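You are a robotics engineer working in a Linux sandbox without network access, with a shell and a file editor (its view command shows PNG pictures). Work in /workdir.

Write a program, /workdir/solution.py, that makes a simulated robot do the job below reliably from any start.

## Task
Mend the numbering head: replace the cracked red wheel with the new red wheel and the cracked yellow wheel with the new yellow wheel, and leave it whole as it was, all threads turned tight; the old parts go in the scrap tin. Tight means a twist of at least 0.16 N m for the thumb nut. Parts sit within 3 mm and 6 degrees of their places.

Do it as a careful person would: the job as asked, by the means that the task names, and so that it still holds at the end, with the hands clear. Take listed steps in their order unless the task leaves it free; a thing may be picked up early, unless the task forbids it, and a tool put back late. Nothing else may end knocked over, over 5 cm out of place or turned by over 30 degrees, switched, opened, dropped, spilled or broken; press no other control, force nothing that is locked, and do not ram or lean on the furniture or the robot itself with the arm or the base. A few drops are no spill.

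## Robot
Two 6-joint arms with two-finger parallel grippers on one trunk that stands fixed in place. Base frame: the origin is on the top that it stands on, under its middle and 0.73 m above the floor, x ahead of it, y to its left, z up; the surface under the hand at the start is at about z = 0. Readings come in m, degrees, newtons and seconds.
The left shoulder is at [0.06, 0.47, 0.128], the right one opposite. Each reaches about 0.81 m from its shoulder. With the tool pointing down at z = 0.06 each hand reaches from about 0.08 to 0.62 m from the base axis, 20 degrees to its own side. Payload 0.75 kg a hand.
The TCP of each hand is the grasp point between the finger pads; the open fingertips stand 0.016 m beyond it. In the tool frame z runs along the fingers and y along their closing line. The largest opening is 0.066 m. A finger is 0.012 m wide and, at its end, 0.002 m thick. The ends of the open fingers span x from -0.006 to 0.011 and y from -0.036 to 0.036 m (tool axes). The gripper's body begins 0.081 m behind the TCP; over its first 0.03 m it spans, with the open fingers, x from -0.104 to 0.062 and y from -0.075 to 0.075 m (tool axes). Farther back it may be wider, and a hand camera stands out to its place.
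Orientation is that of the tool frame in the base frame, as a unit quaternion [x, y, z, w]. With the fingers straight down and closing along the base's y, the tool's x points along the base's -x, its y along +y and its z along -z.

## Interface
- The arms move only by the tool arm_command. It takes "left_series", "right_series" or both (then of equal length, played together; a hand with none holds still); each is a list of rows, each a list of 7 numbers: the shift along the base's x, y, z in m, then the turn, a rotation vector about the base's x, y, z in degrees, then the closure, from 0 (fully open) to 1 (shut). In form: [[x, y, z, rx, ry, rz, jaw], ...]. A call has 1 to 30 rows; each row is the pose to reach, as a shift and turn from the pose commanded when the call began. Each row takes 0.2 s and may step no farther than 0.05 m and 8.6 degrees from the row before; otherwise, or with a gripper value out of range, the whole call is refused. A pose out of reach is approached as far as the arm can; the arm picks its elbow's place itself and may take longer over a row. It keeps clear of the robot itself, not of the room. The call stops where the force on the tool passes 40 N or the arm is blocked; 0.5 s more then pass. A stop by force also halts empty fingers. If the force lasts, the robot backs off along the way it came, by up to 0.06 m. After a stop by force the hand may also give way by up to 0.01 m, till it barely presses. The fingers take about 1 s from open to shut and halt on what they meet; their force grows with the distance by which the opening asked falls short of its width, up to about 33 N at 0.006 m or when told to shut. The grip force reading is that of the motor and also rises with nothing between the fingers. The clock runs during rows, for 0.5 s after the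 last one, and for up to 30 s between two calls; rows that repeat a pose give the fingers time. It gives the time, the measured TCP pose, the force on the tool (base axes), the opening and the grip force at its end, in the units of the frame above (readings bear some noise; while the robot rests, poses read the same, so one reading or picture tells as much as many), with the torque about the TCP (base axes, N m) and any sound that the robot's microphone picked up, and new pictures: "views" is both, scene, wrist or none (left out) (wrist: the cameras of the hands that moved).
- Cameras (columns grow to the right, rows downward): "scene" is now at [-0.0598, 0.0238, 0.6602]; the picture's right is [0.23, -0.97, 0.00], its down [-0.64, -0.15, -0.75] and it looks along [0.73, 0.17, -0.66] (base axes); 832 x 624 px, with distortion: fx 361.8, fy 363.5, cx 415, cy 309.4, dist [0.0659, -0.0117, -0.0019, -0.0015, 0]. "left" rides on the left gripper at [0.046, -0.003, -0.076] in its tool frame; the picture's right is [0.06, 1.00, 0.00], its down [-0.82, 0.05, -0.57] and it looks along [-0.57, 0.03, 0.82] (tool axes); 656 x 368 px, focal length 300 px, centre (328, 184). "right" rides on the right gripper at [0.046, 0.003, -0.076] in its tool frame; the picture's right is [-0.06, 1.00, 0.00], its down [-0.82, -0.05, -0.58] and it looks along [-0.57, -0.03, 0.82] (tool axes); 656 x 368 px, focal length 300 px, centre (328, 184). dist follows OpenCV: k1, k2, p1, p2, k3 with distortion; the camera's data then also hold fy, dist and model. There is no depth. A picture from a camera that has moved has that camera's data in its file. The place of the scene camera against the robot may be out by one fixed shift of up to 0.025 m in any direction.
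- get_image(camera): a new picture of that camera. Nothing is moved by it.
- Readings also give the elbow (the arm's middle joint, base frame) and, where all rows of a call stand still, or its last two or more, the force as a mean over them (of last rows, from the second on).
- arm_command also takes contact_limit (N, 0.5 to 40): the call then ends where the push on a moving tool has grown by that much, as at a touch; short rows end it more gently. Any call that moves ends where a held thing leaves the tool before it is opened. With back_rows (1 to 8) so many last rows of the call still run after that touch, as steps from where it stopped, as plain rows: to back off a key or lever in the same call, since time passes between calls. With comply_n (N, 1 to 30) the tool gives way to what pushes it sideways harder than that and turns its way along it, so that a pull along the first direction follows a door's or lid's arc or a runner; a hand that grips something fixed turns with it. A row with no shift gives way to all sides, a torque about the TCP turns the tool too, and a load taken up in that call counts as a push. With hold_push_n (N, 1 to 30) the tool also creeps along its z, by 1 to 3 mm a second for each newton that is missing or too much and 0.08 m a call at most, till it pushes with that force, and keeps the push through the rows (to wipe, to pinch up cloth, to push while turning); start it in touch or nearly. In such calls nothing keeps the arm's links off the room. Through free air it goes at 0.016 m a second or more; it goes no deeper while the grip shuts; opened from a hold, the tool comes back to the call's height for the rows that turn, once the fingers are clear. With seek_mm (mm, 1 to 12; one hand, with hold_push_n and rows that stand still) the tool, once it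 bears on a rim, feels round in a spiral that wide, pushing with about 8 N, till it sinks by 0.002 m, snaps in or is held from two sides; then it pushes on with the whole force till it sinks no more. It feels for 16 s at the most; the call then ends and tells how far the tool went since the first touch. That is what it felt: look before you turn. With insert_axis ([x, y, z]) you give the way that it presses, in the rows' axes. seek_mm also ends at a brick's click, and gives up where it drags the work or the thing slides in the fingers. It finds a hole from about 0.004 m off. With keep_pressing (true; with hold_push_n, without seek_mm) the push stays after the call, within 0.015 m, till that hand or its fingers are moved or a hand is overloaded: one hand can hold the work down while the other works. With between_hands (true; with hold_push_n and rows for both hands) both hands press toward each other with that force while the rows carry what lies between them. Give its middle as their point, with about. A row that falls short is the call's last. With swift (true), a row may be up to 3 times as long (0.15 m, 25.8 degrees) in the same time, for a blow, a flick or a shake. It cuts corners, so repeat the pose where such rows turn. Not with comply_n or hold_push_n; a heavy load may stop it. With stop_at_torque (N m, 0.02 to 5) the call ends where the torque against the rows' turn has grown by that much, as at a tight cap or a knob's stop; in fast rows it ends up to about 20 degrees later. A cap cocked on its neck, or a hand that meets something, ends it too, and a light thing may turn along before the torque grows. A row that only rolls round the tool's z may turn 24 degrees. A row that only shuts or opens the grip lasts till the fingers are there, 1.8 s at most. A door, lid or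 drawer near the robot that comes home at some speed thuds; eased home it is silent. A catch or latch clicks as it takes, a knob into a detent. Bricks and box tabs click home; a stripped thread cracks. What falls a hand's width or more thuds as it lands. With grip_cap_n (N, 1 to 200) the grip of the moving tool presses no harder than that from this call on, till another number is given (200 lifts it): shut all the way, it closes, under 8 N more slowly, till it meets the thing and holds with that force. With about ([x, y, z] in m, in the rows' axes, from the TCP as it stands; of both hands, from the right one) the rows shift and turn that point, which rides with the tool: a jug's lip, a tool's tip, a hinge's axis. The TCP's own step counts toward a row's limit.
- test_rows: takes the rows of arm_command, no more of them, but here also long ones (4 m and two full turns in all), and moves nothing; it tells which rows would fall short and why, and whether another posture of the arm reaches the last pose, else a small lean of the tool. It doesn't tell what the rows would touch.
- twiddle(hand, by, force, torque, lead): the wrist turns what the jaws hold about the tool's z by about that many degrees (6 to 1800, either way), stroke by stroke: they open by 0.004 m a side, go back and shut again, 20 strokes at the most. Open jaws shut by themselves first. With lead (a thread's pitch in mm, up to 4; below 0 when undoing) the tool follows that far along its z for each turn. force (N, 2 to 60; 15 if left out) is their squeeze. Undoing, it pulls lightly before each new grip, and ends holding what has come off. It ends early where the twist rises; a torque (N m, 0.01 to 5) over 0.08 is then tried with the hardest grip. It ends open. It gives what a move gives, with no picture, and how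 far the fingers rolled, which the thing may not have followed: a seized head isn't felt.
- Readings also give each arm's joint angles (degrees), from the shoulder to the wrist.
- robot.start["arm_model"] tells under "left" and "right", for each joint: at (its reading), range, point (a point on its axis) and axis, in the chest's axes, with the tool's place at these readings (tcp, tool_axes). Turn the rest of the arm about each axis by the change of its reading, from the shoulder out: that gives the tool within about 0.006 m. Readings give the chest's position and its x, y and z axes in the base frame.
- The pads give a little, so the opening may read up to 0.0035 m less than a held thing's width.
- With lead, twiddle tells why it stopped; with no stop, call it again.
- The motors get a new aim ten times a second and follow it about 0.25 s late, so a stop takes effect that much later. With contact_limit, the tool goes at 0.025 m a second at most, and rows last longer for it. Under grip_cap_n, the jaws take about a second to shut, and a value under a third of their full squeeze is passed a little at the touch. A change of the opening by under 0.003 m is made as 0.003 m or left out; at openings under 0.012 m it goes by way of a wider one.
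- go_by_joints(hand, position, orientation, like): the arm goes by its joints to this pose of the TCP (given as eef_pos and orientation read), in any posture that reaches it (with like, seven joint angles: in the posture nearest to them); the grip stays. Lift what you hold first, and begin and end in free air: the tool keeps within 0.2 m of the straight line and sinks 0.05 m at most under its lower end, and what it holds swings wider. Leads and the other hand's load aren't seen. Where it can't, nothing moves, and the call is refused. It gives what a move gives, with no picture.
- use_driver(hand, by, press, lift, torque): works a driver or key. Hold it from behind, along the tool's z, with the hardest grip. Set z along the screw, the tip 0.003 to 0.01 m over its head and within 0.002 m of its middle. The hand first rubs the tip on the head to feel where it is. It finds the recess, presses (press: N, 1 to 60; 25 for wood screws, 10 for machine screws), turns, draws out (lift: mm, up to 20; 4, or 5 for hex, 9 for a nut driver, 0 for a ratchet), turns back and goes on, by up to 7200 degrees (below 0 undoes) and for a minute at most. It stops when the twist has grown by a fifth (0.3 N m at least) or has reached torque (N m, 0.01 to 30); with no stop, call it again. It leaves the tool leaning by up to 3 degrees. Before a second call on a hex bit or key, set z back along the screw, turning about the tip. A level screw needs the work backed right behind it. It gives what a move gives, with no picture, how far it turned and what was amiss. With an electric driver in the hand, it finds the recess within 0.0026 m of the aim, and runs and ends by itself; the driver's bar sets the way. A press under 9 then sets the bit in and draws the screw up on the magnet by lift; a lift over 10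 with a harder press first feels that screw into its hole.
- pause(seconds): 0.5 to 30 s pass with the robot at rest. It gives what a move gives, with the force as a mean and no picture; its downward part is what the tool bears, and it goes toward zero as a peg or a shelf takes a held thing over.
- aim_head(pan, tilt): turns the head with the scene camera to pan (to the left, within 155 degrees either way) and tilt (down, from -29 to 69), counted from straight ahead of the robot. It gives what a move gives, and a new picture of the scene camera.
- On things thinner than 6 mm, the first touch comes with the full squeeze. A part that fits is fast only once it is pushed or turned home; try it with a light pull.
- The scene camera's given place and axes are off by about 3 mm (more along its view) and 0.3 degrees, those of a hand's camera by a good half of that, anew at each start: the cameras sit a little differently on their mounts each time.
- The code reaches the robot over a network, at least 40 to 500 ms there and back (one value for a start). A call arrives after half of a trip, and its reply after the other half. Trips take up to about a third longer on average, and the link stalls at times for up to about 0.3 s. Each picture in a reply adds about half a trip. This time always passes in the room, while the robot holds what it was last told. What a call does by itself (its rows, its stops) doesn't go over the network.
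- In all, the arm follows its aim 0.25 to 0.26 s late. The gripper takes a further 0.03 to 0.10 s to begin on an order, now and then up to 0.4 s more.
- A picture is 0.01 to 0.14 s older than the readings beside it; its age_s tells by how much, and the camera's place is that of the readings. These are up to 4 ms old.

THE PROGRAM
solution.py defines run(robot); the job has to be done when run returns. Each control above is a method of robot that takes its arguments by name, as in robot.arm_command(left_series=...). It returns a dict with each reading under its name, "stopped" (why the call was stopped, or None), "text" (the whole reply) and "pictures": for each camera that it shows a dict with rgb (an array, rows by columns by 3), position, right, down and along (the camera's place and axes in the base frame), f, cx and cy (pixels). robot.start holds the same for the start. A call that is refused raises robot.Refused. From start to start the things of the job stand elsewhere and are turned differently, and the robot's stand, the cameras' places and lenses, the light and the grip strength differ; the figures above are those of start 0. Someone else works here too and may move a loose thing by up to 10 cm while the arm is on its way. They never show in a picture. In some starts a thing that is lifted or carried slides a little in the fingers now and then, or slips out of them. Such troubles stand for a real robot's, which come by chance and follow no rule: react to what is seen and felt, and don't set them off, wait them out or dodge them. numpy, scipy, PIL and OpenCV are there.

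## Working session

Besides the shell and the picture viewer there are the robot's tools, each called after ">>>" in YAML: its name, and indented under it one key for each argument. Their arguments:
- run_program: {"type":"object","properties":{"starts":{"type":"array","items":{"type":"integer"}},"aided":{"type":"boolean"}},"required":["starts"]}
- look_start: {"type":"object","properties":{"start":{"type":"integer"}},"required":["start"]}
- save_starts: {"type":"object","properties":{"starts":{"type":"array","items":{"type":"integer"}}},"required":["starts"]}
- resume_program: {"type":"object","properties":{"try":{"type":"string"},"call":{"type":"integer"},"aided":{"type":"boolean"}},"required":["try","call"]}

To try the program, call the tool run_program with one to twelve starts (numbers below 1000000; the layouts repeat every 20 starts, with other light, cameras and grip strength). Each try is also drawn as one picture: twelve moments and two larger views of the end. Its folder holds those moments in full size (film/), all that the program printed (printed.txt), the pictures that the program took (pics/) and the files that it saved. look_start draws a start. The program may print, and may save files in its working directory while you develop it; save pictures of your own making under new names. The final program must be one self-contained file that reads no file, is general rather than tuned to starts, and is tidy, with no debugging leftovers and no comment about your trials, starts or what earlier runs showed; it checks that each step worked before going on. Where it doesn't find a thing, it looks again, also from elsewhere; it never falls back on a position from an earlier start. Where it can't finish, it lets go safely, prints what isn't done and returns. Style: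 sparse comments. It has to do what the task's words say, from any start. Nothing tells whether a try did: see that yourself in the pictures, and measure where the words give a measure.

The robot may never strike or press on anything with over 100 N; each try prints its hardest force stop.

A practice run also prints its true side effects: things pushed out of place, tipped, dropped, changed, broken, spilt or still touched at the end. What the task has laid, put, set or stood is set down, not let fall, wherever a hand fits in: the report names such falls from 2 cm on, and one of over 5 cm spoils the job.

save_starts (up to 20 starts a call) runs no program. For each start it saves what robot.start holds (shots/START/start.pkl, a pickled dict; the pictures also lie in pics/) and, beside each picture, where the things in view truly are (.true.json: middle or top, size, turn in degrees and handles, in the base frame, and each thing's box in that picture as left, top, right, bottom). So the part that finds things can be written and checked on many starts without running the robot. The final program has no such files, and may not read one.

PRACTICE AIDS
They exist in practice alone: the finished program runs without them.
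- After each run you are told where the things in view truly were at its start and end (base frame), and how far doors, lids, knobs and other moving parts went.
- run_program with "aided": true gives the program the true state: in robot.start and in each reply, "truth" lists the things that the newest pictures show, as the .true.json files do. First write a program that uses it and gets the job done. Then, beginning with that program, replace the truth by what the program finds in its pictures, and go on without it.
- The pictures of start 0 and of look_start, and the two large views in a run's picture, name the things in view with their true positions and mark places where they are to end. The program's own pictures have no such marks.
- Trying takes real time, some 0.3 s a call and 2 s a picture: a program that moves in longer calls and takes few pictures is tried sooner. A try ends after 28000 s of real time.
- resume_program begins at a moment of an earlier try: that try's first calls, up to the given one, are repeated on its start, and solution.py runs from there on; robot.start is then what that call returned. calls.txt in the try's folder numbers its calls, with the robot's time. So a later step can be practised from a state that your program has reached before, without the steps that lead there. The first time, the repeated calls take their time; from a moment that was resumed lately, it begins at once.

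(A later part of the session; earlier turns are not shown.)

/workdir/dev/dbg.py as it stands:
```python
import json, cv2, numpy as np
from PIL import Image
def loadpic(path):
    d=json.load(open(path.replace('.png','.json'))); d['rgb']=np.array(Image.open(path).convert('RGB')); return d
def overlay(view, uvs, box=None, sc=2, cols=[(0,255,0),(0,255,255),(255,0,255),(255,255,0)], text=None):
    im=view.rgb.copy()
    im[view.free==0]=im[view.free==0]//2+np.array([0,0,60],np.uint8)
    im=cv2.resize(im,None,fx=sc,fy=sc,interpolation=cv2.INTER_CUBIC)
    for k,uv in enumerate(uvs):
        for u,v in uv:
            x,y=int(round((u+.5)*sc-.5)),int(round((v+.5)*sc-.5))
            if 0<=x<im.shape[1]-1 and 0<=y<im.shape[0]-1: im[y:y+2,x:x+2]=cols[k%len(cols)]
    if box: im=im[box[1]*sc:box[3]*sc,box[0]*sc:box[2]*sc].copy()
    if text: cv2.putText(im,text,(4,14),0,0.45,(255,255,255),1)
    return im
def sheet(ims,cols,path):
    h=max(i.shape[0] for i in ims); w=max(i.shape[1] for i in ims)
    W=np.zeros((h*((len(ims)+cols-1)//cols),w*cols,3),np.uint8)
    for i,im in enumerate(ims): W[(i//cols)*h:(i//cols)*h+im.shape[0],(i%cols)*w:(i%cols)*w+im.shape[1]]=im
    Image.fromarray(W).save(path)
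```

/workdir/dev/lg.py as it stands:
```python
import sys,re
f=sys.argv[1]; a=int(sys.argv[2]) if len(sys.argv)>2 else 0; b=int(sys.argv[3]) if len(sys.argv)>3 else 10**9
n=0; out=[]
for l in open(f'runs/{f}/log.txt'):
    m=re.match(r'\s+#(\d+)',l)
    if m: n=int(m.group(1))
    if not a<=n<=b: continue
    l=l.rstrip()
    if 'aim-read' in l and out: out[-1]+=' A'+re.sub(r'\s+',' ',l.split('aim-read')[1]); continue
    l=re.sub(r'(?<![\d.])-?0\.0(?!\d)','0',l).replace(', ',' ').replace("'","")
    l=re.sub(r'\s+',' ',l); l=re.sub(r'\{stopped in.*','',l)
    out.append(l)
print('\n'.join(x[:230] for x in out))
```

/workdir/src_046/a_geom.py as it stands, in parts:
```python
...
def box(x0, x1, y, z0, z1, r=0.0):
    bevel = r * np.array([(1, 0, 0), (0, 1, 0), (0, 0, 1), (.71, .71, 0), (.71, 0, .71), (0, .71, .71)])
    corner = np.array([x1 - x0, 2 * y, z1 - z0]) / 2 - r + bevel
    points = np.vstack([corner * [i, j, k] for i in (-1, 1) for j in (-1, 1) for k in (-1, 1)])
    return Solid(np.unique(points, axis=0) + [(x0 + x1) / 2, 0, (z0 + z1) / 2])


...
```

```bash
cd /workdir && cat src/d_bench.py
```

```text
# Hue, its spread and the least saturation, all against the baize.
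RED, YELLOW, BLUE, BRASS = (25, 35, 0.6), (92, 44, 0.4), (-128, 40, 0.3), (80, 48, 0.3)
LEANS, STANDS = 15, 65


class Part:
    """A part of the head; lengths are design mm. at is its pose while it lies loose, near where it got lost."""

    def __init__(self, name, shape, seat, colour=None, cracked=False):
        self.name, self.shape, self.seat, self.colour, self.cracked = name, shape, seat, colour, cracked
        self.solids = shape()
        self.middle = self.solids[0].points.mean(0)
        self.over = up(max(solid.points[:, 2].max() for solid in self.solids)) @ pose(R=DOWN)
        # Width between the pads, the fingertips' height and place, points on the top face, grips, symmetry.
        self.width, self.tips, self.x, self.face, self.yaws, self.period = {
            wheel: (41.85, 3.5, 0, circle(16, 11.5, 14), range(-162, 180, 36), 36),
            plate: (46, 2.5, 6, circle(14, 10, 10), (180, 0), 360),
            nut: (26.9, 5.5, 0, circle(8.5, 16, 10), range(-174, 180, 12), 1)}[shape]
        self.level, self.turn = seat, 0.0
        self.at = self.near = None
        self.oriented = True
        self.overturned = self.on_edge = self.scrapped = False

    @property
    def seated(self):
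        return self.shape is nut or abs(self.level - self.seat) < PITCH / 2 and abs(self.turn) < 3.8

    def seen_at(self, W, overturned):
        """Keeps count of a wheel's digits as long as it has not been moved."""
        if self.shape is wheel and self.at is not None:
            turn = wrap(heading(W) - heading(self.at))
            W = W @ yawed(wrap(turn, 36) - turn)
            self.oriented &= apart(W, self.at) < 0.02 and abs(wrap(turn, 36)) < 11
        self.at, self.near, self.on_edge = W, None, lean(W) > (LEANS if self.shape is nut else STANDS)
        self.overturned = overturned and not self.cracked and not self.on_edge

    def lost_at(self, W):
        self.at, self.near, self.on_edge, self.oriented = None, W, False, self.shape is not wheel

    def grip(self, yaw, s, pitch=0):
        slant = rot([0, pitch, 0])
        return down(yaw, [self.x * MM * s, 0, self.tips * MM + 0.008 * abs(slant[2, 0])]) @ pose(R=slant) @ up(-TIP)

    def grips(self, s, pitch=0):
        return [self.grip(yaw, s, pitch) for yaw in self.yaws]

    def propped(self, turns, s):
        """Its poses after each of some turns, with its middle over the origin and its lowest corner on the floor."""
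        corners = self.solids[0].points
        return [pose(-s * np.r_[R[:2] @ self.middle, (corners @ R[2]).min()], R) for R in map(rot, turns)]

    def stances(self, s):
        """The poses in which it can stand on edge."""
        return self.propped({wheel: [(0, 90, 0)], plate: [(0, 90, 0), (0, -90, 0), (90, 0, 0)],
                             nut: [(0, 90, 0), (0, 65, 0), (0, 115, 0)]}[self.shape], s)

    def opening(self, s):
        return self.width * MM * s + (0.013 if self.shape is nut else 0.018)


def tin(length, width):
    """The four walls of the tin."""
    section = ((0, 21), (1.2, 21), (5, 3.5), (1.5, 0))
    ends = [[[i * (length / 2 - a), j * (width / 2 - 9), z] for a, z in section for j in (-1, 1)] for i in (-1, 1)]
    sides = [[[i * (length / 2 - 9), j * (width / 2 - a), z] for a, z in section for i in (-1, 1)] for j in (-1, 1)]
    return [Solid(points) for points in ends + sides]


def flattened(part):
    """A wheel or nut that leans on something or stands on its rim is taken as if it lay flat, a little lower."""
    leans = lean(part.at) > LEANS
    if leans and part.shape is plate:
        return part.at @ up(0.002)
    W = up(-0.003 * leans) @ levelled(part.at, [0, 0, 0.006])
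    return yawed(facing(part.at) + 18, W[:3, 3]) if part.on_edge else W


def glyph(digit):
    img = cv2.putText(np.zeros((120, 120), np.uint8), str(digit), (20, 100), cv2.FONT_HERSHEY_SIMPLEX, 3.5, 255, 10)
    if digit == 1:
        cv2.line(img, (38, 100), (80, 100), 255, 10)
    x, y, w, h = cv2.boundingRect(img)
    img = cv2.resize(img[y:y + h, x:x + w], (26, 37), interpolation=cv2.INTER_AREA)
    return cv2.GaussianBlur(np.pad(img, 4).astype(np.float32), (0, 0), 1.5)


def read_digits(view, W, s):
    """The wheel's pose with its 9 toward x, how well the digits match, and the lead over the next reading."""
    u, z = np.mgrid[7.2:-7.3:-0.25, 0:11.6:0.25]
    glyphs = [[ink * glyph(digit) for digit in range(10)] for ink in (1, -1)]
    score, total = np.zeros((2, 10)), 1e-6
    for face in range(10):
        F = W @ yawed(36 * (face + 1))
        X = apply(F, np.dstack([0 * u + 20.9, u, z]) * MM * s)
        eye, uv = view.T[:3, 3] - X.mean((0, 1)), view.pixels(X)
        weight = F[:3, 0] @ eye / np.linalg.norm(eye) - 0.15
        if weight > 0 and view.is_free(uv).all():
            patch = sample(view.rgb, uv)[..., :2].mean(2).astype(np.float32)
            match = [[cv2.matchTemplate(patch, g, cv2.TM_CCOEFF_NORMED).max() for g in row] for row in glyphs]
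            score += weight * np.roll(match, -face, 1)
            total += weight
    score = score.max(0) / total
    second, best = np.sort(score)[-2:]
    return W @ yawed(-36 * score.argmax()), best, best - second


def face_map(view, W, s):
    """A grid on a wheel's top face, as complex numbers, and its pixels."""
    x, y = np.mgrid[-25:25:0.25, -25:25:0.25]
    return x + 1j * y, view.pixels(apply(W, np.dstack([x, y, 0 * x + 11.55]) * MM * s))


def is_cracked(view, W, s):
    grid, uv = face_map(view, W, s)
    red = sample(view.rgb, uv)[..., 0].copy()
    face = (np.abs(np.abs(grid) - 15.8) < 3) & view.is_free(uv)
    lines = (red < 0.85 * cv2.medianBlur(red, 17) - 3) & face
    log('  crack', lines.sum() / (face.sum() + 1))
    return lines.sum() > 0.015 * face.sum()


def squared(view, W, s):
    """A wheel's pose, turned so that its ten sides run along the edges in the picture."""
    grid, uv = face_map(view, W, s)
    gx, gy = np.gradient(cv2.GaussianBlur(sample(view.tone, uv), (0, 0), 2), axis=(0, 1))
    g = ((gx + 1j * gy) ** 2).sum(2)
    radial = np.real(g * np.conj(grid) ** 2) > 0.6 * np.abs(g * grid ** 2)
    g = g[(np.abs(np.abs(grid) - 21.2) < 1.6) & radial & view.is_free(uv)]
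    return W @ yawed(np.angle((np.sqrt(np.abs(g)) * np.exp(5j * np.angle(g))).sum(), deg=True) / 10)


class Bench:
    """What lies where, and how to tell it in a picture."""

    def __init__(self):
        self.s = 0.96
        self.white = Part('white wheel', wheel, 30)
        self.old_red = Part('cracked red wheel', wheel, 30 + PITCH, RED, cracked=True)
        self.blue = Part('blue wheel', wheel, 30 + 2 * PITCH, BLUE)
        self.old_yellow = Part('cracked yellow wheel', wheel, 30 + 3 * PITCH, YELLOW, cracked=True)
        self.plate = Part('end plate', plate, 85.3)
        self.nut = Part('thumb nut', nut, 95.3, BRASS)
        self.red = Part('red wheel', wheel, self.old_red.seat, RED)
        self.yellow = Part('yellow wheel', wheel, self.old_yellow.seat, YELLOW)
        self.red.oriented = self.yellow.oriented = False
        self.stack = [self.white, self.old_red, self.blue, self.old_yellow, self.plate, self.nut]
        self.parts = self.stack + [self.red, self.yellow]
        self.board = self.half = self.head = self.tin = None
        self.tin_size = np.array([128, 86])

    def on_shaft(self, level, turn=0.0):
        return self.head @ yawed(turn, [0, 0, level * MM * self.s])

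    def on_board(self, xy, yaw=0.0):
        return yawed(yaw, [xy[0], xy[1], self.head[2, 3]])

    def head_solids(self, count=None):
        return FRAME + [solid for part in self.stack[:count]
                        for solid in part.shape(part.seat if part.seated else part.level)]

    def place(self, part):
        return self.on_shaft(part.level, part.turn) if part in self.stack else flattened(part)

    def board_points(self, margin, step):
        x, y = (np.arange(margin - half, half - margin, step) for half in self.half)
        return apply(self.board, [[a, b, 0] for a in x for b in y])

    def beyond(self, points):
        """How far points lie outside the board."""
        return (np.abs(apply(inv(self.board), points)[..., :2]) - self.half).max(-1)

    def astray(self, points):
        """How far points lie outside the board and the bare table before it, between the arms' feet."""
        table = np.maximum(self.beyond(points + [0.15, 0, 0]), np.abs(points[..., 1]) - 0.31)
        return np.minimum(self.beyond(points), table)

    def blank(self, view, solids, W):
        """Takes solids out of what is searched in a picture."""
        uv = view.pixels(apply(W, np.vstack([solid.points for solid in solids]) * self.s))
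        view.cover(cv2.convexHull(uv.clip(-9000, 9000).astype(np.float32))[:, 0])

    def in_tin(self, W):
        return bool((np.abs((inv(self.tin) @ W)[:2, 3]) < self.tin_size * MM / 2 - 0.008).all())

    def over_block(self, point):
        return bool((np.abs(apply(inv(self.head), point)) < BLOCK * self.s)[:2].all())

    def clearance(self, points, without=None):
        """The least distance of each set of points from the things on the board and the space under them.

        Low down beside and behind the board, where other things stand, it is taken to be next to none."""
        borne = without and without.at is not None and self.over_block(apply(without.at, without.middle * self.s))
        things = [(self.head, self.s, FRAME[1:] if borne else FRAME), (self.tin, 1, tin(*self.tin_size))]
        things += [(self.on_shaft(part.level) if part in self.stack else part.at, self.s, part.solids[:1])
                   for part in self.parts if part is not without]
        leeway = np.interp(points[..., 2] - self.head[2, 3], (0.06, 0.13), (0.025, 0.11))
        gap = leeway - self.astray(points)
        gap = np.maximum(gap, 0.004 + gap / 20)
        for W, s, solids in things:
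            if W is not None:
                local, under = apply(inv(W), points), [0, 0, lean(W) < LEANS]
                for solid in solids:
                    out = np.maximum(solid.points.min(0) * s - under - local, local - solid.points.max(0) * s)
                    gap = np.minimum(gap, np.linalg.norm(out.clip(0), axis=-1) + out.max(-1).clip(max=0))
        return gap.min(-1)

    def room(self, points, part):
        """How far each set of points lies from the board's rim and from the other things on it."""
        return np.minimum(self.clearance(points, part), -0.01 - self.beyond(points).max(-1))

    def paint(self, view, part):
        """A picture that is 1 where the view has the part's colour. Brass may glare white."""
        _, red, yellow = cv2.split((view.tone - view.median_tone(self.board_points(0.02, 0.015))).astype(np.float32))
        if part.colour is None:
            return (4 - 10 * np.hypot(red, yellow)).clip(0, 1)
        hue, spread, least = part.colour
        off = np.abs(wrap(np.degrees(np.arctan2(yellow, red)) - hue))
        match = ((spread - off) / 10).clip(0, 1) * (2 * np.hypot(red, yellow) / least - 1).clip(0, 1)
        return np.maximum(match, (part.colour is BRASS) & (view.rgb[..., :2].min(2) > 215))

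    def find_board(self, view):
        x, y = np.mgrid[0.08:0.62:0.002, -0.7:0.7:0.002]
        tone = cv2.GaussianBlur(sample(view.tone, view.pixels(np.dstack([x, y, 0 * x + 0.006]))), (0, 0), 1)
        warm, near = tone[..., 1] + tone[..., 2], (abs(x - 0.33) < 0.15) & (abs(y) < 0.55)
        off = tone - np.median(tone[near & (warm < np.percentile(warm[near], 40))], 0)
        grey = (np.hypot(off[..., 1], off[..., 2]) < 0.11) & (abs(off[..., 0]) < 0.6)
        grey = cv2.morphologyEx(grey.astype(np.uint8), cv2.MORPH_OPEN, np.ones((9, 9), np.uint8))
        count, label, stats, _ = cv2.connectedComponentsWithStats(grey)
        if count < 2 or stats[1:, 4].max() < 12000:
            return False
        baize = label == 1 + stats[1:, 4].argmax()
        middle, size, yaw = cv2.minAreaRect(np.c_[x[baize], y[baize]].astype(np.float32) * 1000)
        self.board = yawed(yaw + 90 * (size[0] < size[1]), [middle[0] * MM, middle[1] * MM, 0.006])
        self.half = np.sort(size)[::-1] * MM / 2 + 0.008
        return True

    def places(self, view, part, near, radius):
        """Likely places of a loose part in a picture, the likeliest first."""
        def unlikely(points):
            if part.on_edge and part.shape is plate:
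                return self.room(points[..., None, :], part) < 0.02
            return np.interp(self.astray(points), (0.015, 0.05, 0.13, 0.15), (0, 0.3, 0.3, 1))

        others = [other.at for other in self.parts if other is not part and other.at is not None]
        for other in self.stack:
            self.blank(view, other.solids, self.on_shaft(other.level))
        turns = range(0, 360, 15) if part.on_edge else range(0, part.period, 12)
        stances = part.stances(self.s) if part.on_edge else [pose()]
        paint = self.paint(view, part), part.face * MM * self.s
        found = search(view, part.solids, levelled(near), self.s, radius, turns, paint, unlikely, 4, stances)
        log('  places', part.name, [(round(a, 2), show(W)[:2]) for a, W in found])
        return [W for score, W in found if score > 0.15 and all(apart(W, other) > 0.025 for other in others)]

    def coloured(self, view, part, W):
        uv = view.pixels(apply(W, np.array([part.face, part.face * [1, 1, 0.4]]) * MM * self.s))
        free = view.is_free(uv)
        return ((sample(self.paint(view, part), uv) * free).sum(1) > 0.5 * free.sum(1)).all()

    def lacks_hub(self, view, part, W):
        """Whether a coloured wheel shows its plain underside."""
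        hub, face = (view.median_tone(apply(W, ring * MM * self.s)) for ring in (circle(7.3, 13.6), part.face))
        return part.shape is wheel and part.colour is not None and np.hypot(*(hub - face)[1:]) < 0.13

    def shows_collar(self, view, part, W):
        """Whether the mouth of the nut's bore stands above its knurled body."""
        if part.shape is not nut:
            return False
        flush, raised = (agreement(view, part.solids[-1:], W @ up(z), self.s) for z in (0, 0.0036))
        log('  collar', raised - flush)
        return raised > flush + 0.12

    def refine(self, view, part, starts, tilt=2.0):
        """The best fit of a loose part from several first guesses."""
        pivot = [0, 0, 0.01]
        W, _ = max((fit(view, part.solids, start, self.s, (0.015, (tilt, tilt, 10)), (8, 4, 2), pivot)
                    for start in starts), key=quality)
        return self.polish(view, part, W, 0.01, tilt / 2, pivot)

    def polish(self, view, part, W, shift, tilt, pivot=(0, 0, 0)):
        W, turn = (squared(view, W, self.s), 0.05) if part.shape is wheel and lean(W) < STANDS else (W, 10)
        solids = part.solids[::2] if self.lacks_hub(view, part, W) else part.solids
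        return fit(view, solids, W, self.s, (shift, (tilt, tilt, turn)), (3, 2, 2), pivot)

    def merit(self, view, part, result):
        return quality(result) + agreement(view, part.solids, result[0], self.s)

    def lying(self, view, part, spot):
        """The fit of a part that lies flat at a spot or leans on something there."""
        W, q = self.refine(view, part, [spot @ yawed(a) for a in (-12, -6, 0, 6, 12, 18)])
        if part.shape is nut or part.shape is plate and self.astray(spot[:3, 3]) > 0.025:
            return W, q
        tipped = [spot @ up(0.006) @ pose(R=rot(axis)) @ yawed(a, [0, 0, -0.006])
                  for axis in circle(28, 0, 8) for a in (-12, 0, 12)]
        if part.shape is plate:
            tipped = [search(view, part.solids, spot, self.s, 0.03, range(-12, 13, 6),
                             stances=part.propped([22 * axis, 40 * axis], self.s))[0][1] for axis in circle(1, 0, 8)]
        leaning, better = self.refine(view, part, tipped, tilt=10)
        return (leaning, better) if better > q + 0.08 and LEANS < lean(leaning) < STANDS else (W, q)

    def standing(self, view, part, spot):
        """The fit of a part that stands on edge at a spot, or None. A wall or a rim may look much like it."""
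        starts = [search(view, part.solids, spot, self.s, 0.025, range(a, a + 60, 15), stances=[stance])[0][1]
                  for a in range(0, 360, 60) for stance in part.stances(self.s)]
        W, q = max((fit(view, part.solids, start, self.s, (0.01, 5), (8, 4, 2, 2), [0, 0, 0.008]) for start in starts),
                   key=lambda result: self.merit(view, part, result))
        corners = apply(W, part.solids[0].points * self.s)
        if part.shape is plate:
            return (W, q) if q > 0.68 and self.room(corners, part) > 0.015 else None
        around = sample(self.paint(view, part), view.pixels(corners.mean(0) + circle(part.width * MM, 0)))
        log('  around', around.mean())
        return (W, q) if q > (0.74 if around.mean() > 0.2 else 0.6) else None

    def resting(self, view, part, spot):
        """The fit of a part that lies or stands at a spot."""
        lying = self.lying(view, part, spot)
        if self.astray(spot[:3, 3]) > 0 or part.shape is plate and not part.on_edge:
            return lying
        standing, least = self.standing(view, part, spot), max(self.merit(view, part, lying) + 0.1, 1.2)
        return standing if standing and self.merit(view, part, standing) > least else lying

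    def footing(self, view, point):
        """Where a thing rests that shows at a point on the board: there, or on the block before that point."""
        ray = view.T[:3, 3] - point
        raised = point + ray * BLOCK[2] * self.s / ray[2]
        return raised if self.over_block(raised) else point

    def perch(self, view, part):
        """The pose of a part that has fallen onto the head and stayed there, or None."""
        deck = self.on_shaft(part.seat) @ pose([0.008, 0, 0])
        paint = self.paint(view, part), part.face * MM * self.s
        fits = [self.lying(view, part, self.on_shaft(SHAFT_TOP - 8, part.turn))]
        for stances in [pose()], part.stances(self.s):
            W = search(view, part.solids, deck, self.s, 0.032, range(0, 360, 15), paint, stances=stances)[0][1]
            fits.append(self.resting(view, part, pose([*apply(W, part.middle * self.s)[:2], deck[2, 3]], deck)))
        for W, q in sorted(fits, key=lambda result: -self.merit(view, part, result)):
            trace(view, 'perch ' + part.name, part.solids, W, self.s, q)
            log('  perch', self.merit(view, part, (W, q)), self.coloured(view, part, W), show(inv(self.head) @ W))
            if self.merit(view, part, (W, q)) > (1.2 if part.colour else 1.31) and self.coloured(view, part, W):
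                return W
        return None

    def recognise(self, view, part, near, radius):
        """The pose of a loose part in a hand's picture, or None. In an unlikely place it has to match better."""
        for guess in self.places(view, part, near, radius):
            point = np.r_[apply(guess, part.middle * self.s * part.on_edge)[:2], near[2, 3]]
            W, q = self.resting(view, part, yawed(heading(guess), self.footing(view, point)))
            trace(view, part.name, part.solids, W, self.s, q, near=near)
            likely = self.astray(W[:3, 3]) < 0.015 and (part.colour is not None or apart(W, near) < 0.03)
            clear = q > 0.58 and self.merit(view, part, (W, q)) > (1.1 if likely else 1.33)
            loose = apart(W, self.head) > (0.045 if part.shape is plate else 0.02)
            if clear and loose and self.coloured(view, part, W) and -0.03 < W[2, 3] - self.head[2, 3] < 0.055:
                return W
        return None

    def see_on_shaft(self, view, part, levels):
        """Measures how high and how turned a part sits on the shaft; False if it is not there."""
        play = 0.0007, 0.0007, 0.004
        starts = [self.on_shaft(level, part.turn + turn) for level in levels for turn in (-10, 0, 10)]
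        W, _ = max((fit(view, part.solids, start, self.s, (play, (0.5, 0.5, 8)), (8, 4, 2)) for start in starts),
                   key=quality)
        W, q = self.polish(view, part, W, play, 0.5)
        trace(view, part.name, part.solids, W, self.s, q)
        if q < 0.48 or apart(W, self.head) > 0.004 or not (part is self.nut or self.coloured(view, part, W)):
            return False
        part.level = (W[2, 3] - self.head[2, 3]) / MM / self.s
        part.turn = wrap(heading(W) - heading(self.head), part.period)
        log('  on shaft', part.name, part.level, part.turn, apart(W, self.head) / MM)
        return True

    def find_tin(self, view):
        """Finds the tin anywhere on the board, and its size."""
        def barred(points):
            return (self.beyond(points) > -0.02) | (np.linalg.norm(points - self.head[:3, 3], axis=-1) < 0.1)

        self.blank(view, self.head_solids(), self.head)
        middle = self.on_board(self.board[:2, 3], heading(self.board))
        found = search(view, tin(*self.tin_size), middle, 1, 0.35, range(0, 180, 10), handicap=barred, count=5)
        log('  places tin', [(round(a, 2), show(W)[:2]) for a, W in found])
        sizes = [(length, width) for length in (120, 128, 136) for width in (80, 86, 92)]
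        fits = [(*fit(view, tin(*size), start, 1, ((0.01, 0.01, 0.001), (0.5, 0.5, 4)), (3, 2)), score, size)
                for score, start in found for size in sizes]
        W, q, score, size = max(fits, key=lambda entry: entry[1] + entry[2])
        trace(view, 'tin', tin(*size), W, 1, q)
        if q + score < 1.08:
            return False
        self.tin, self.tin_size = levelled(W), np.array(size)
        return True
```

View /workdir/runs/046_start158/film.png

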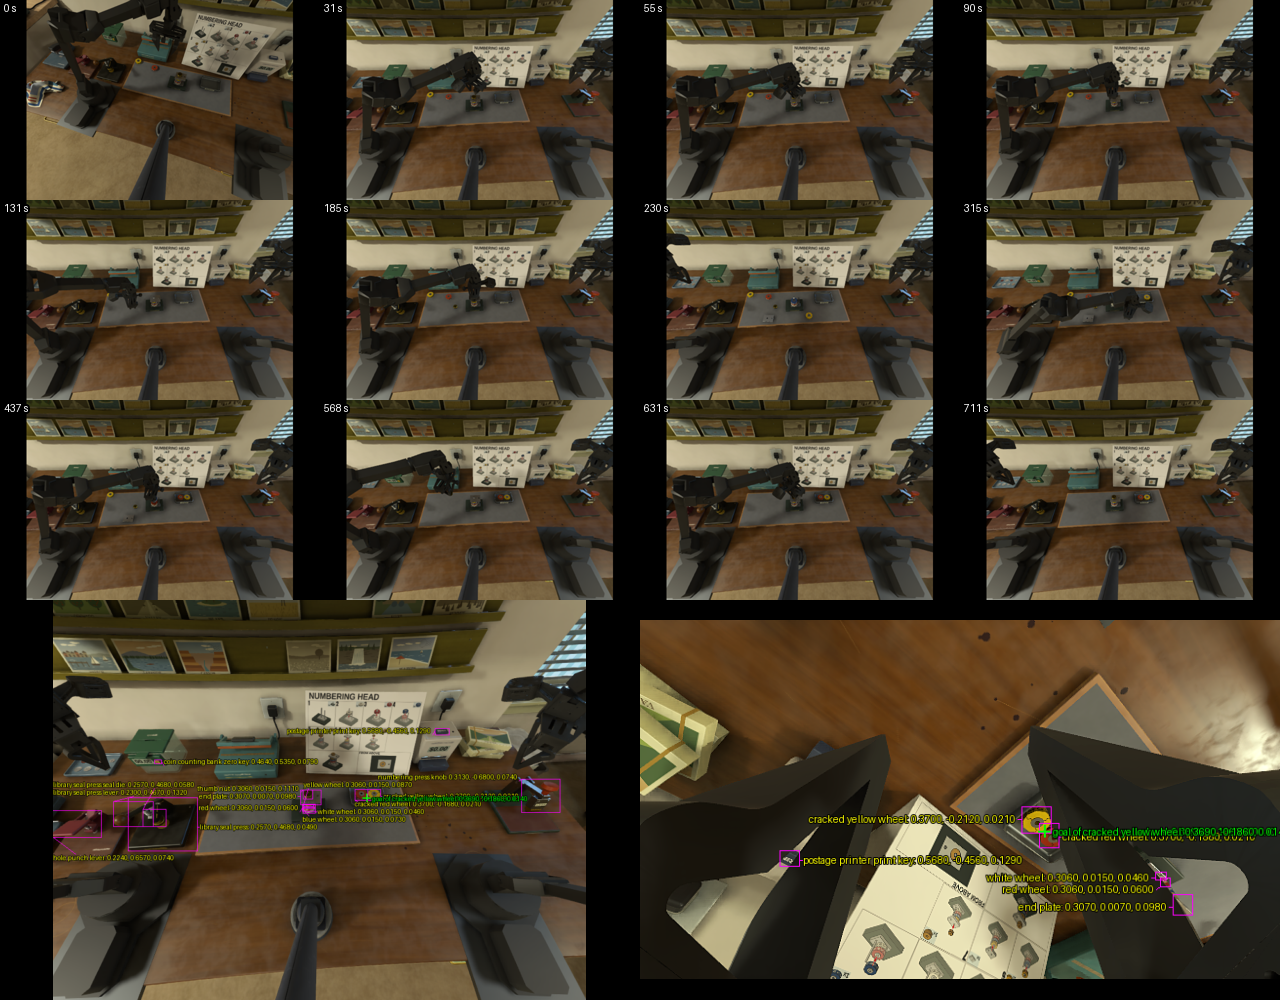

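```bash
cd /workdir && python dev/vs.py 1.5 2 130,40,530,340 046_start158 416 434 452 486
```

```text
(no output)
```

View /workdir/pics/m.png

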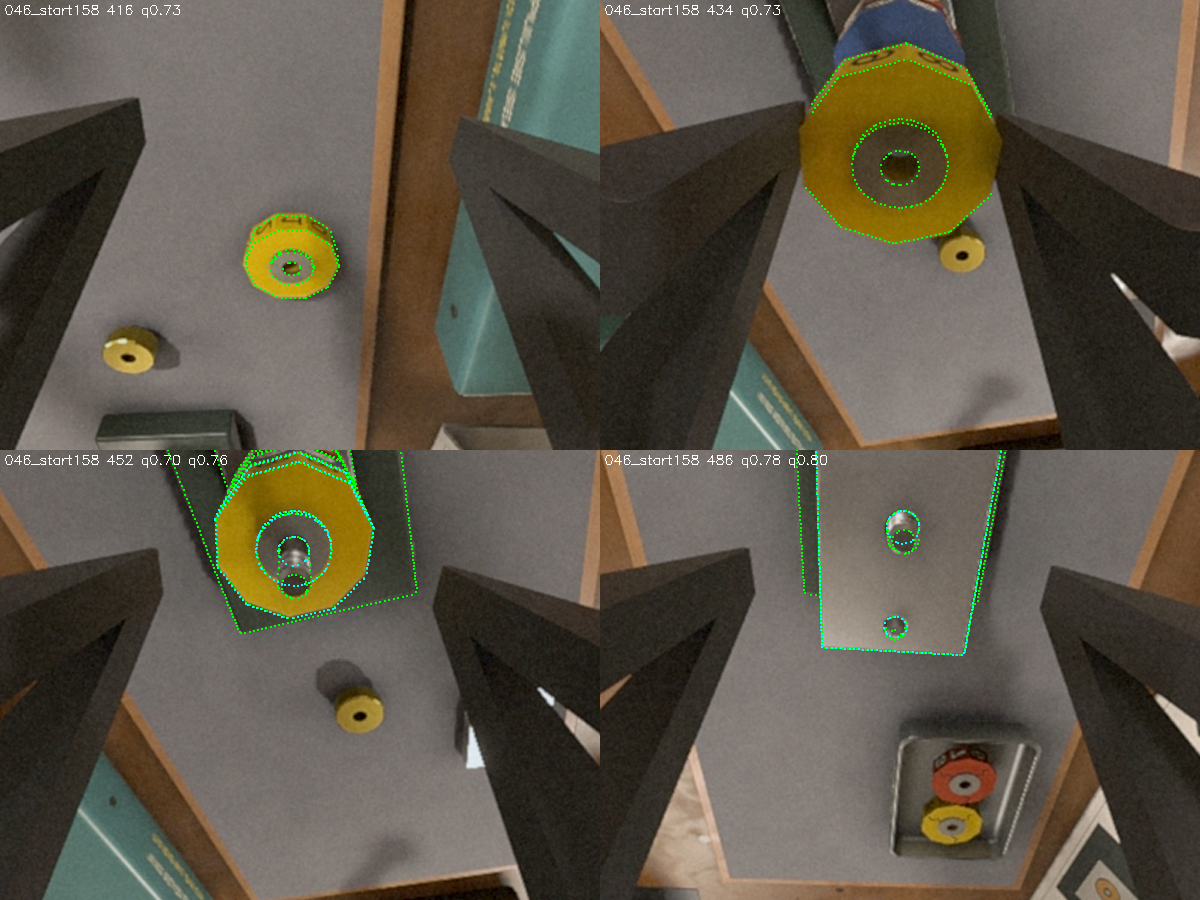

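```bash
cd /workdir && ls runs/046_start158/v | grep png | tail -22 | tr '\n' ' '; cat > dev/raw.py <<'E'
import sys,cv2,numpy as np
sys.path.insert(0,'/workdir/dev')
from dbg import sheet
sc=float(sys.argv[1]); cols=int(sys.argv[2]); box=None if sys.argv[3]=='-' else list(map(int,sys.argv[3].split(',')))
ims=[]
for a in sys.argv[4:]:
    if a.isdigit():
        im=cv2.imread(f'/workdir/runs/{run}/v/{int(a):04d}.png')[...,::-1]
        im=(255*(im/255)**0.65).astype(np.uint8)
        if box: im=im[box[1]:box[3],box[0]:box[2]]
        im=cv2.resize(im,None,fx=sc,fy=sc,interpolation=cv2.INTER_CUBIC).copy()
        cv2.putText(im,f'{run} {a}',(4,14),0,0.45,(255,255,255),1); ims.append(im)
    else: run=a
sheet(ims,cols,'/workdir/pics/m.png')
E
python dev/raw.py 1 2 - 046_start158 466 470 489 501 505 523
```

```text
0455.png 0459.png 0461.png 0466.png 0470.png 0486.png 0489.png 0493.png 0495.png 0501.png 0505.png 0523.png 0525.png 0536.png 0538.png 0549.png 0551.png 0562.png 0564.png 0574.png 0576.png 0587.png 
```

View /workdir/pics/m.png

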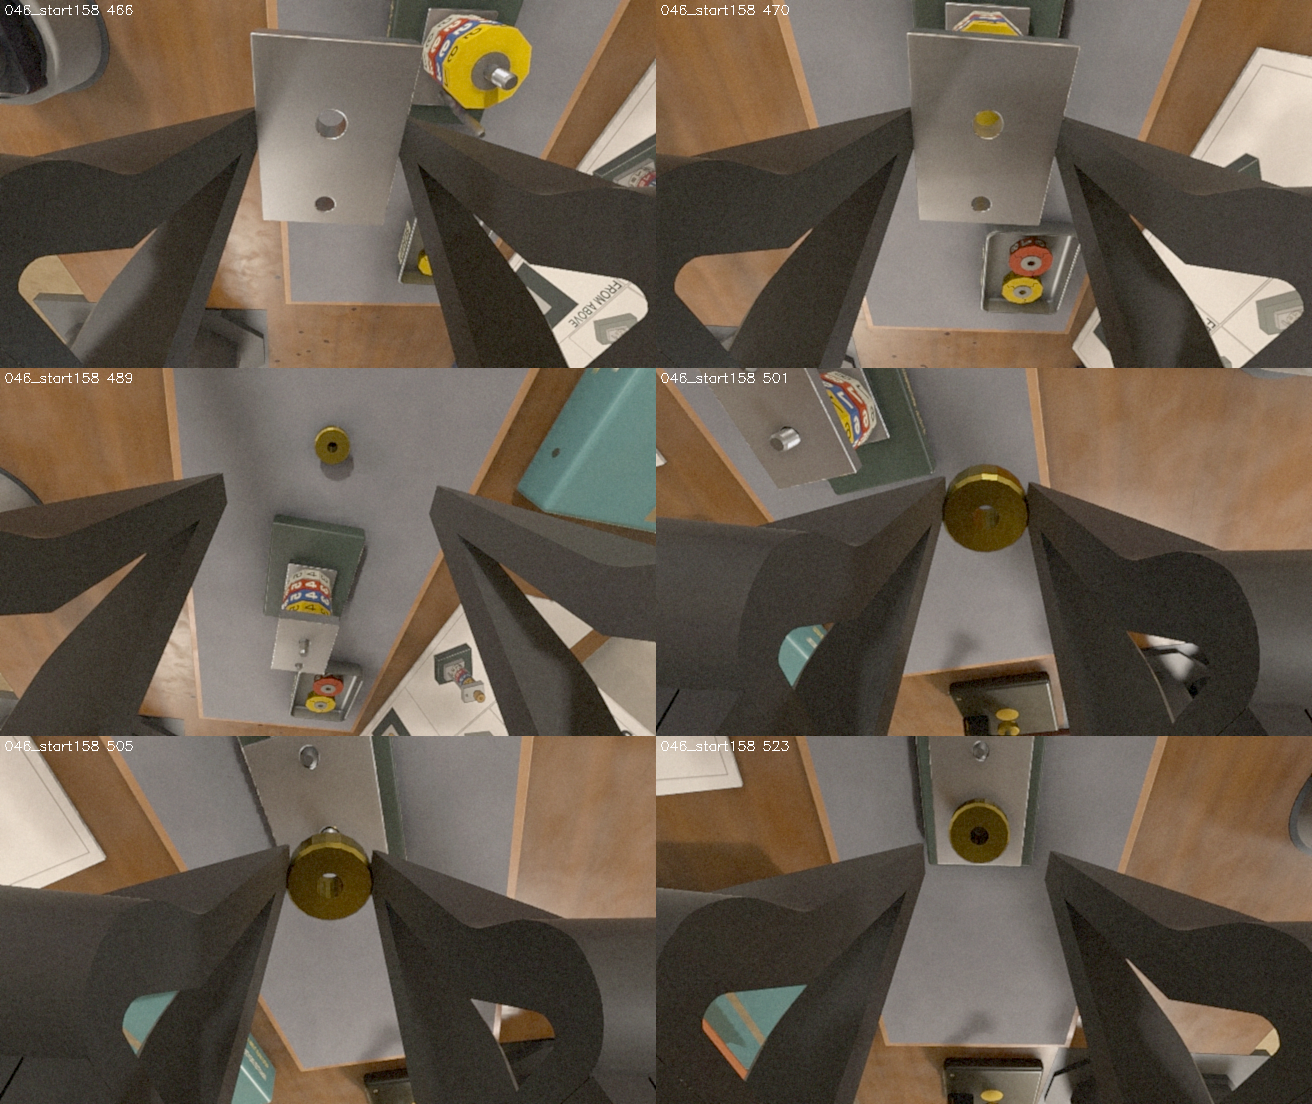

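```bash
cd /workdir && python - <<'E'
import sys,cv2,numpy as np
sys.path.insert(0,'dev')
from dbg import sheet
def c(n,box,sc):
    im=cv2.imread(f'runs/046_start158/v/{n:04d}.png')[...,::-1]
    im=(255*(im/255)**0.65).astype(np.uint8)[box[1]:box[3],box[0]:box[2]]
    im=cv2.resize(im,(600,500),interpolation=cv2.INTER_CUBIC).copy(); cv2.putText(im,str(n),(4,14),0,0.5,(255,255,255),1); return im
sheet([c(466,(400,0,556,130),4),c(489,(260,180,356,260),4),c(501,(130,0,250,100),4),c(587,(180,0,480,250),2)],2,'pics/m.png')
E
```

```text
(no output)
```

View /workdir/pics/m.png

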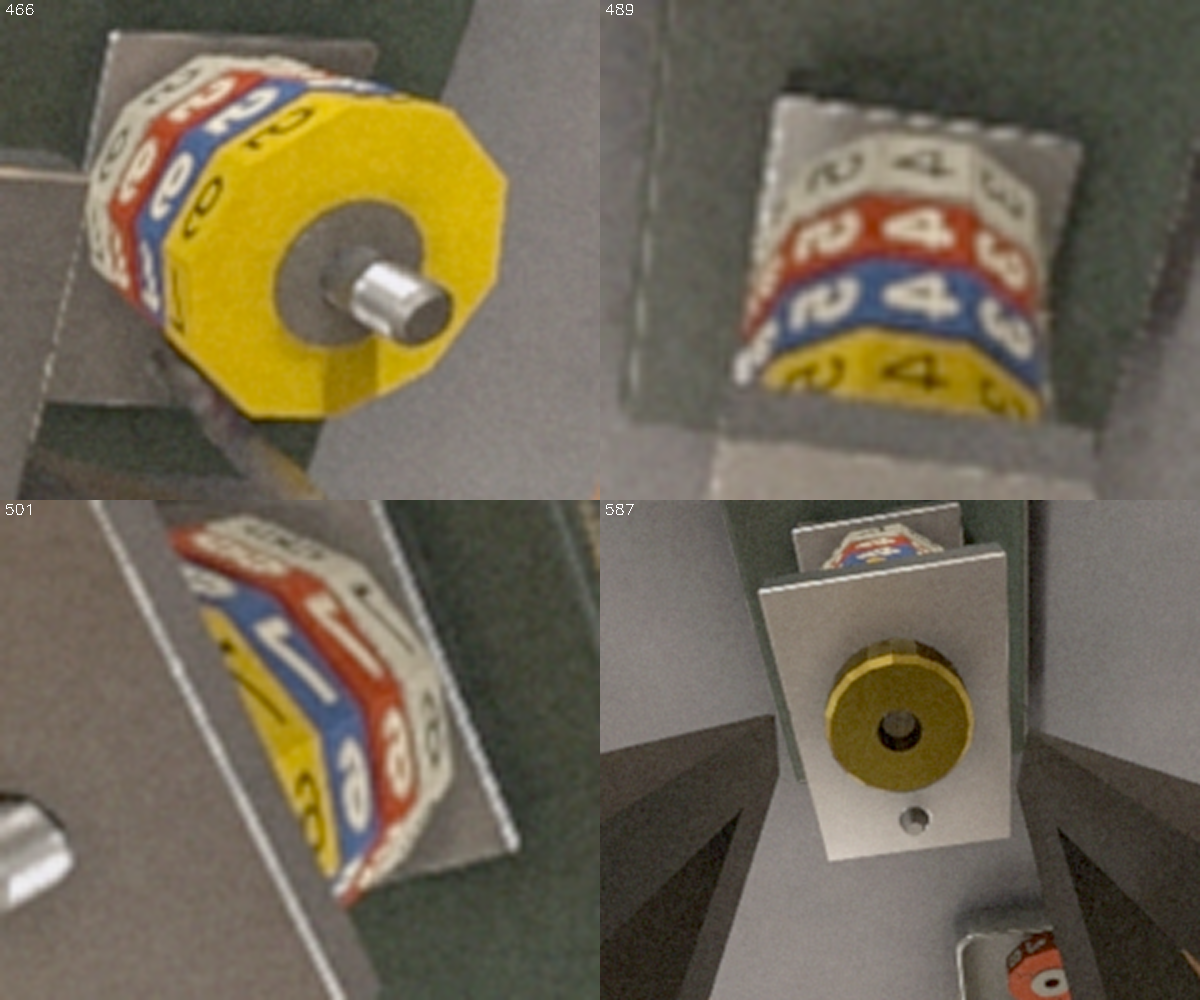

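```bash
cd /workdir && python - <<'E'
import sys,cv2,numpy as np
sys.path.insert(0,'dev')
from dbg import sheet
def c(f,box,t):
    im=cv2.imread(f)[...,::-1]
    im=(255*(im/255)**0.65).astype(np.uint8)[box[1]:box[3],box[0]:box[2]]
    im=cv2.resize(im,(640,400),interpolation=cv2.INTER_CUBIC).copy(); cv2.putText(im,t,(4,14),0,0.5,(255,255,255),1); return im
v='runs/046_start158/v/%04d.png'
sheet([c(v%587,(270,0,366,60),'587'),c('runs/046_start158/film/11_711s.png',(360,280,456,340),'end')],2,'pics/m.png')
E
cat runs/046_start158/printed.txt | tail -20; python dev/lg.py 046_start158 529 575 | cut -c1-230 | grep '#'
```

```text
 #529 597 L (2r [0 0 0 0 0 0]) > p [304.7 11.6 130.7] z [2.8 -2.0] y93.3 F [2.0 -3.4 0.2] T0.04 w25.9/33 {grip_cap_n: 40} A [-1.52 2.29 17.31] [-3.61 -2.06 -0.24]
 #530 600 L (8r [0 0 0 0 0 0]) > p [304.6 11.7 130.6] z [3.2 -2.8] y93.2 F [0.8 -0.6 5.6] T-0.02 w25.9/33 {hold_push_n: 7} A [-1.42 2.19 17.41] [-2.82 -1.7 -0.06]
 #531 604 L (14r [0 0 0 26.3 -30.6 -308.5]) > p [303.8 12.5 125.9] z [2.6 -4.6] y142.8 F [-4.5 7.3 6.4] T0.04 w25.2/33 {hold_push_n: 7 stop_at_torque: 0.12} A [-0.62 1.39 22.11] [-1. -2.37 -0.66]
 #532 605 L (1r [0 0 0 0 0 0]) > p [304.2 11.6 120.9] z [2.5 -4.4] y142.2 F [-2.3 3.1 3.3] T0.02 w38.9/0 A [-1.02 2.29 27.11] [-1.28 -2.37 -0.06]
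 #533 606 L (3r [0 0 65.6 0 0 0]) > p [305.7 9.7 182.6] z [2.4 -4.0] y142.3 F [-1.4 4.0 -2.0] T0.00 w38.9/0 A [-2.52 4.19 31.04] [-1.67 -2.48 -0.18]
 #534 609 L (14r [0 0 0 -26.3 30.6 308.7]) > p [303.9 10.2 183.4] z [3.3 -2.8] y92.7 F [-0.5 3.0 -1.4] T-0.03 w38.9/0 A [-0.72 3.69 30.24] [-2.86 -1.5 0.68]
 #535 610 L (1r [0.4 1.5 -4.9 0.9 0.4 1.0]) > p [304.4 9.9 181.7] z [3.5 -2.6] y94.1 F [0 0.5 1.3] T-0.04 w38.9/0 A [-0.83 5.51 27.08] [-2.01 -1.02 0.33]
 #537 611 L (2r [-0.9 1.9 -31.1 0.6 0.7 0.5]) > p [302.3 13.6 145.0] z [2.6 -1.4] y94.5 F [0.3 -1.7 0.2] T-0.04 w38.9/0 A [ 0.38 3.73 32.66] [-2.69 -1.25 0.36]
 #539 612 L (1r [1.7 -1.8 -12.6 0.1 0.1 0.2]) > p [303.6 10.5 138.0] z [3.0 -1.8] y94.5 F [0.4 -0.2 1.0] T-0.01 w38.9/0 A [ 0.76 5.04 27.1 ] [-2.13 -0.86 0.59]
 #540 613 L (1r [0.6 0.8 -5.9 0.5 0.3 0.2]) > p [304.5 11.6 131.9] z [2.5 -1.5] y94.9 F [-0.4 0.6 0.6] T-0.02 w38.9/0 A [ 0.44 4.78 27.28] [-1.93 -1.04 0.42]
 #541 614 L (2r [0 0 0 0 0 0]) > p [304.8 13.0 129.1] z [2.2 -0.8] y95.0 F [-1.5 2.1 0.1] T-0.03 w25.9/33 {grip_cap_n: 40} A [ 0.14 3.38 30.08] [-2.64 -1.31 0.32]
 #542 616 L (8r [0 0 0 0 0 0]) > p [304.8 13.0 129.0] z [2.3 -0.9] y95.0 F [-2.2 3.8 8.2] T0.04 w25.9/33 {hold_push_n: 7} A [ 0.14 3.38 30.18] [-2.56 -1.23 0.32]
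 #543 625 L (27r [0 0 0 9.7 -9.3 -155.8]) > p [305.2 9.4 128.2] z [4.5 -4.3] y-61.0 F [0.6 -0.7 10.4] T0.03 w25.5/33 {hold_push_n: 7 stop_at_torque: 0.12} A [-0.26 6.98 30.98] [0.85 0.98 0.01]
 #544 631 L (27r [0 0 0 9.7 -9.3 -155.8]) > p [303.7 12.4 126.0] z [1.3 -2.6] y142.6 F [-3.8 5.2 8.2] T0.02 w25.2/32 {hold_push_n: 7 stop_at_torque: 0.12} A [ 1.24 3.98 33.18] [-0.8 -2.26 0.03]
 #545 632 L (1r [0 0 0 0 0 0]) > p [304.7 11.5 120.2] z [1.2 -2.5] y142.4 F [-1.9 2.1 3.0] T0.03 w38.9/0 A [ 0.24 4.88 38.98] [-0.95 -2.33 0.18]
 #546 633 L (3r [0 0 67.1 0 0 0]) > p [305.6 10.4 184.0] z [1.0 -1.9] y142.4 F [-2.3 3.1 -0.7] T-0.03 w39.2/0 A [-0.66 5.98 42.3 ] [-1.5 -2.51 0.16]
 #547 637 L (14r [0 0 0 -19.3 18.6 310.9]) > p [305.9 11.7 182.0] z [2.1 -0.4] y93.5 F [-1.3 3.3 -1.1] T-0.04 w39.2/0 A [-0.96 4.68 44.3 ] [-3.05 -1.39 1.06]
 #548 637 L (1r [-1.6 -0.2 -2.7 -0.8 -0.5 1.0]) > p [306.8 9.4 171.5] z [2.2 -0.8] y95.0 F [2.0 -3.9 0.8] T-0.05 w39.2/0 A [-3.47 6.77 52.12] [-3.43 -1.83 0.52]
 #550 638 L (1r [-2.5 1.3 -23.8 -0.1 -0.2 -0.6]) > p [305.9 11.3 146.9] z [2.3 -0.7] y95.1 F [1.7 -3.5 -0.4] T-0.02 w39.2/0 A [-5.05 6.2 52.92] [-3.67 -1.99 -0.2 ]
 #552 639 L (1r [-1.1 -0.1 -15.3 -0.3 -0.2 -0.6]) > p [305.7 13.1 131.8] z [2.7 -0.9] y95.0 F [2.2 -4.5 0.8] T0.02 w39.2/0 A [-5.98 4.34 52.75] [-3.81 -1.77 -0.7 ]
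 #553 640 L (1r [-1.0 -1.6 -1.0 -0.2 0.1 -0.5]) > p [305.0 12.3 130.3] z [2.7 -1.5] y94.5 F [1.3 -2.5 0.3] T0.01 w39.2/0 A [-6.25 3.54 53.27] [-3.42 -1.66 -0.69]
 #554 641 L (2r [0 0 0 0 0 0]) > p [304.6 12.3 130.1] z [2.5 -1.5] y94.5 F [2.1 -3.1 0.5] T0.02 w25.9/33 {grip_cap_n: 40} A [-5.85 3.54 53.47] [-3.41 -1.82 -0.68]
 #555 644 L (8r [0 0 0 0 0 0]) > p [304.5 12.6 130.0] z [2.9 -2.2] y94.5 F [1.0 0 5.4] T0.05 w25.9/33 {hold_push_n: 7} A [-5.75 3.24 53.57] [-2.7 -1.39 -0.59]
 #556 649 L (27r [0 0 0 11.6 -13.5 -155.2]) > p [304.7 10.1 128.5] z [5.4 -5.4] y-61.8 F [0.8 0.6 6.7] T0.03 w25.9/33 {hold_push_n: 7 stop_at_torque: 0.12} A [-5.95 5.74 55.07] [ 0.47 1.13 -0.53]
 #557 655 L (27r [0 0 0 11.6 -13.5 -155.2]) > p [303.8 12.2 125.4] z [2.2 -4.1] y142.0 F [-1.5 5.8 6.3] T0.02 w25.2/33 {hold_push_n: 7 stop_at_torque: 0.12} A [-5.05 3.64 58.17] [-0.79 -2.11 -0.42]
 #558 656 L (1r [0 0 0 0 0 0]) > p [304.9 11.0 121.0] z [2.2 -3.9] y141.7 F [-1.3 1.7 2.7] T0.03 w38.9/0 A [-6.15 4.84 62.57] [-1.06 -2.12 -0.07]
 #559 658 L (3r [0 0 66.4 0 0 0]) > p [304.7 11.8 180.5] z [2.0 -3.4] y141.8 F [-2.7 3.3 -0.8] T0.01 w38.9/0 A [-5.95 4.04 69.52] [-1.6 -2.31 -0.23]
 #560 661 L (14r [0 0 0 -23.3 27.1 310.6]) > p [301.9 9.5 183.0] z [3.0 -2.0] y93.6 F [-0.9 0.9 -1.0] T0.01 w38.9/0 A [-3.15 6.34 67.02] [-2.99 -1.26 0.51]
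 #561 662 L (1r [2.7 1.7 -3.6 0.8 0.5 0.9]) > p [303.3 10.7 179.4] z [2.4 -1.3] y94.6 F [-1.9 2.9 -1.5] T-0.01 w38.9/0 A [-1.89 6.87 67.06] [-2.85 -1.46 0.45]
 #563 663 L (2r [1.1 0.4 -31.7 0.1 -0.1 0]) > p [305.7 10.3 147.3] z [2.4 -1.3] y94.7 F [1.0 -1.4 -0.1] T-0.01 w38.9/0 A [-3.22 7.69 67.46] [-2.74 -1.52 0.34]
 #565 664 L (1r [-0.8 0.5 -16.6 0.4 0 -0.2]) > p [305.0 11.5 129.6] z [2.3 -1.0] y94.6 F [0.8 -2.7 0.3] T0.00 w38.9/0 A [-3.32 7.01 68.54] [-2.61 -1.61 0.22]
 #566 665 L (2r [0 0 0 0 0 0]) > p [305.0 11.8 129.4] z [2.4 -1.0] y94.6 F [0.6 -2.2 1.9] T-0.06 w25.9/33 {grip_cap_n: 40} A [-3.32 6.71 68.74] [-2.69 -1.53 0.22]
 #567 668 L (8r [0 0 0 0 0 0]) > p [304.9 11.8 129.4] z [2.5 -1.2] y94.7 F [-0.6 -0.7 7.3] T-0.03 w25.9/33 {hold_push_n: 7} A [-3.22 6.71 68.74] [-2.45 -1.44 0.14]
 #568 676 L (27r [0 0 0 10.7 -9.9 -155.6]) > p [304.9 10.0 128.2] z [4.9 -4.5] y-61.5 F [0 -1.0 6.9] T0.05 w25.5/33 {hold_push_n: 7 stop_at_torque: 0.12} A [-3.22 8.51 69.94] [0.89 0.99 0.04]
 #569 682 L (27r [0 0 0 10.7 -9.9 -155.6]) > p [304.2 11.9 125.8] z [1.8 -3.2] y142.3 F [-2.6 3.1 8.2] T0.06 w25.2/33 {hold_push_n: 7 stop_at_torque: 0.12} A [-2.52 6.61 72.34] [-0.47 -2.1 0.05]
 #570 683 L (1r [0 0 0 0 0 0]) > p [305.0 11.9 120.4] z [1.8 -2.5] y142.2 F [-1.9 1.7 3.6] T-0.03 w38.9/0 A [-3.32 6.61 77.74] [-1.09 -2.13 0.14]
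 #571 684 L (3r [0 0 67.2 0 0 0]) > p [305.3 13.0 182.0] z [1.7 -1.9] y142.3 F [-0.9 3.5 -0.8] T0.01 w38.9/0 A [-3.62 5.51 83.3 ] [-1.74 -2.28 0.01]
 #572 687 L (14r [0 0 0 -21.4 19.8 310.5]) > p [305.9 11.3 183.5] z [2.6 -0.7] y93.2 F [-2.7 3.2 -0.5] T-0.05 w38.9/0 A [-4.22 7.21 81.8 ] [-2.95 -1.28 0.93]
 #573 688 L (1r [-1.1 -0.4 -3.9 -0.1 0.2 1.0]) > p [305.9 9.8 179.6] z [2.6 -1.0] y94.5 F [1.6 -1.8 0.7] T0.01 w38.9/0 A [-5.35 8.32 81.75] [-2.71 -1.1 0.59]
 #575 689 L (2r [-1.2 0.6 -32.8 0.2 0.1 0.1]) > p [304.6 10.8 139.8] z [2.0 -0.2] y94.7 F [1.7 -2.9 0.7] T-0.02 w38.9/0 A [-5.26 7.89 88.7 ] [-3.33 -1.67 0.52]
```

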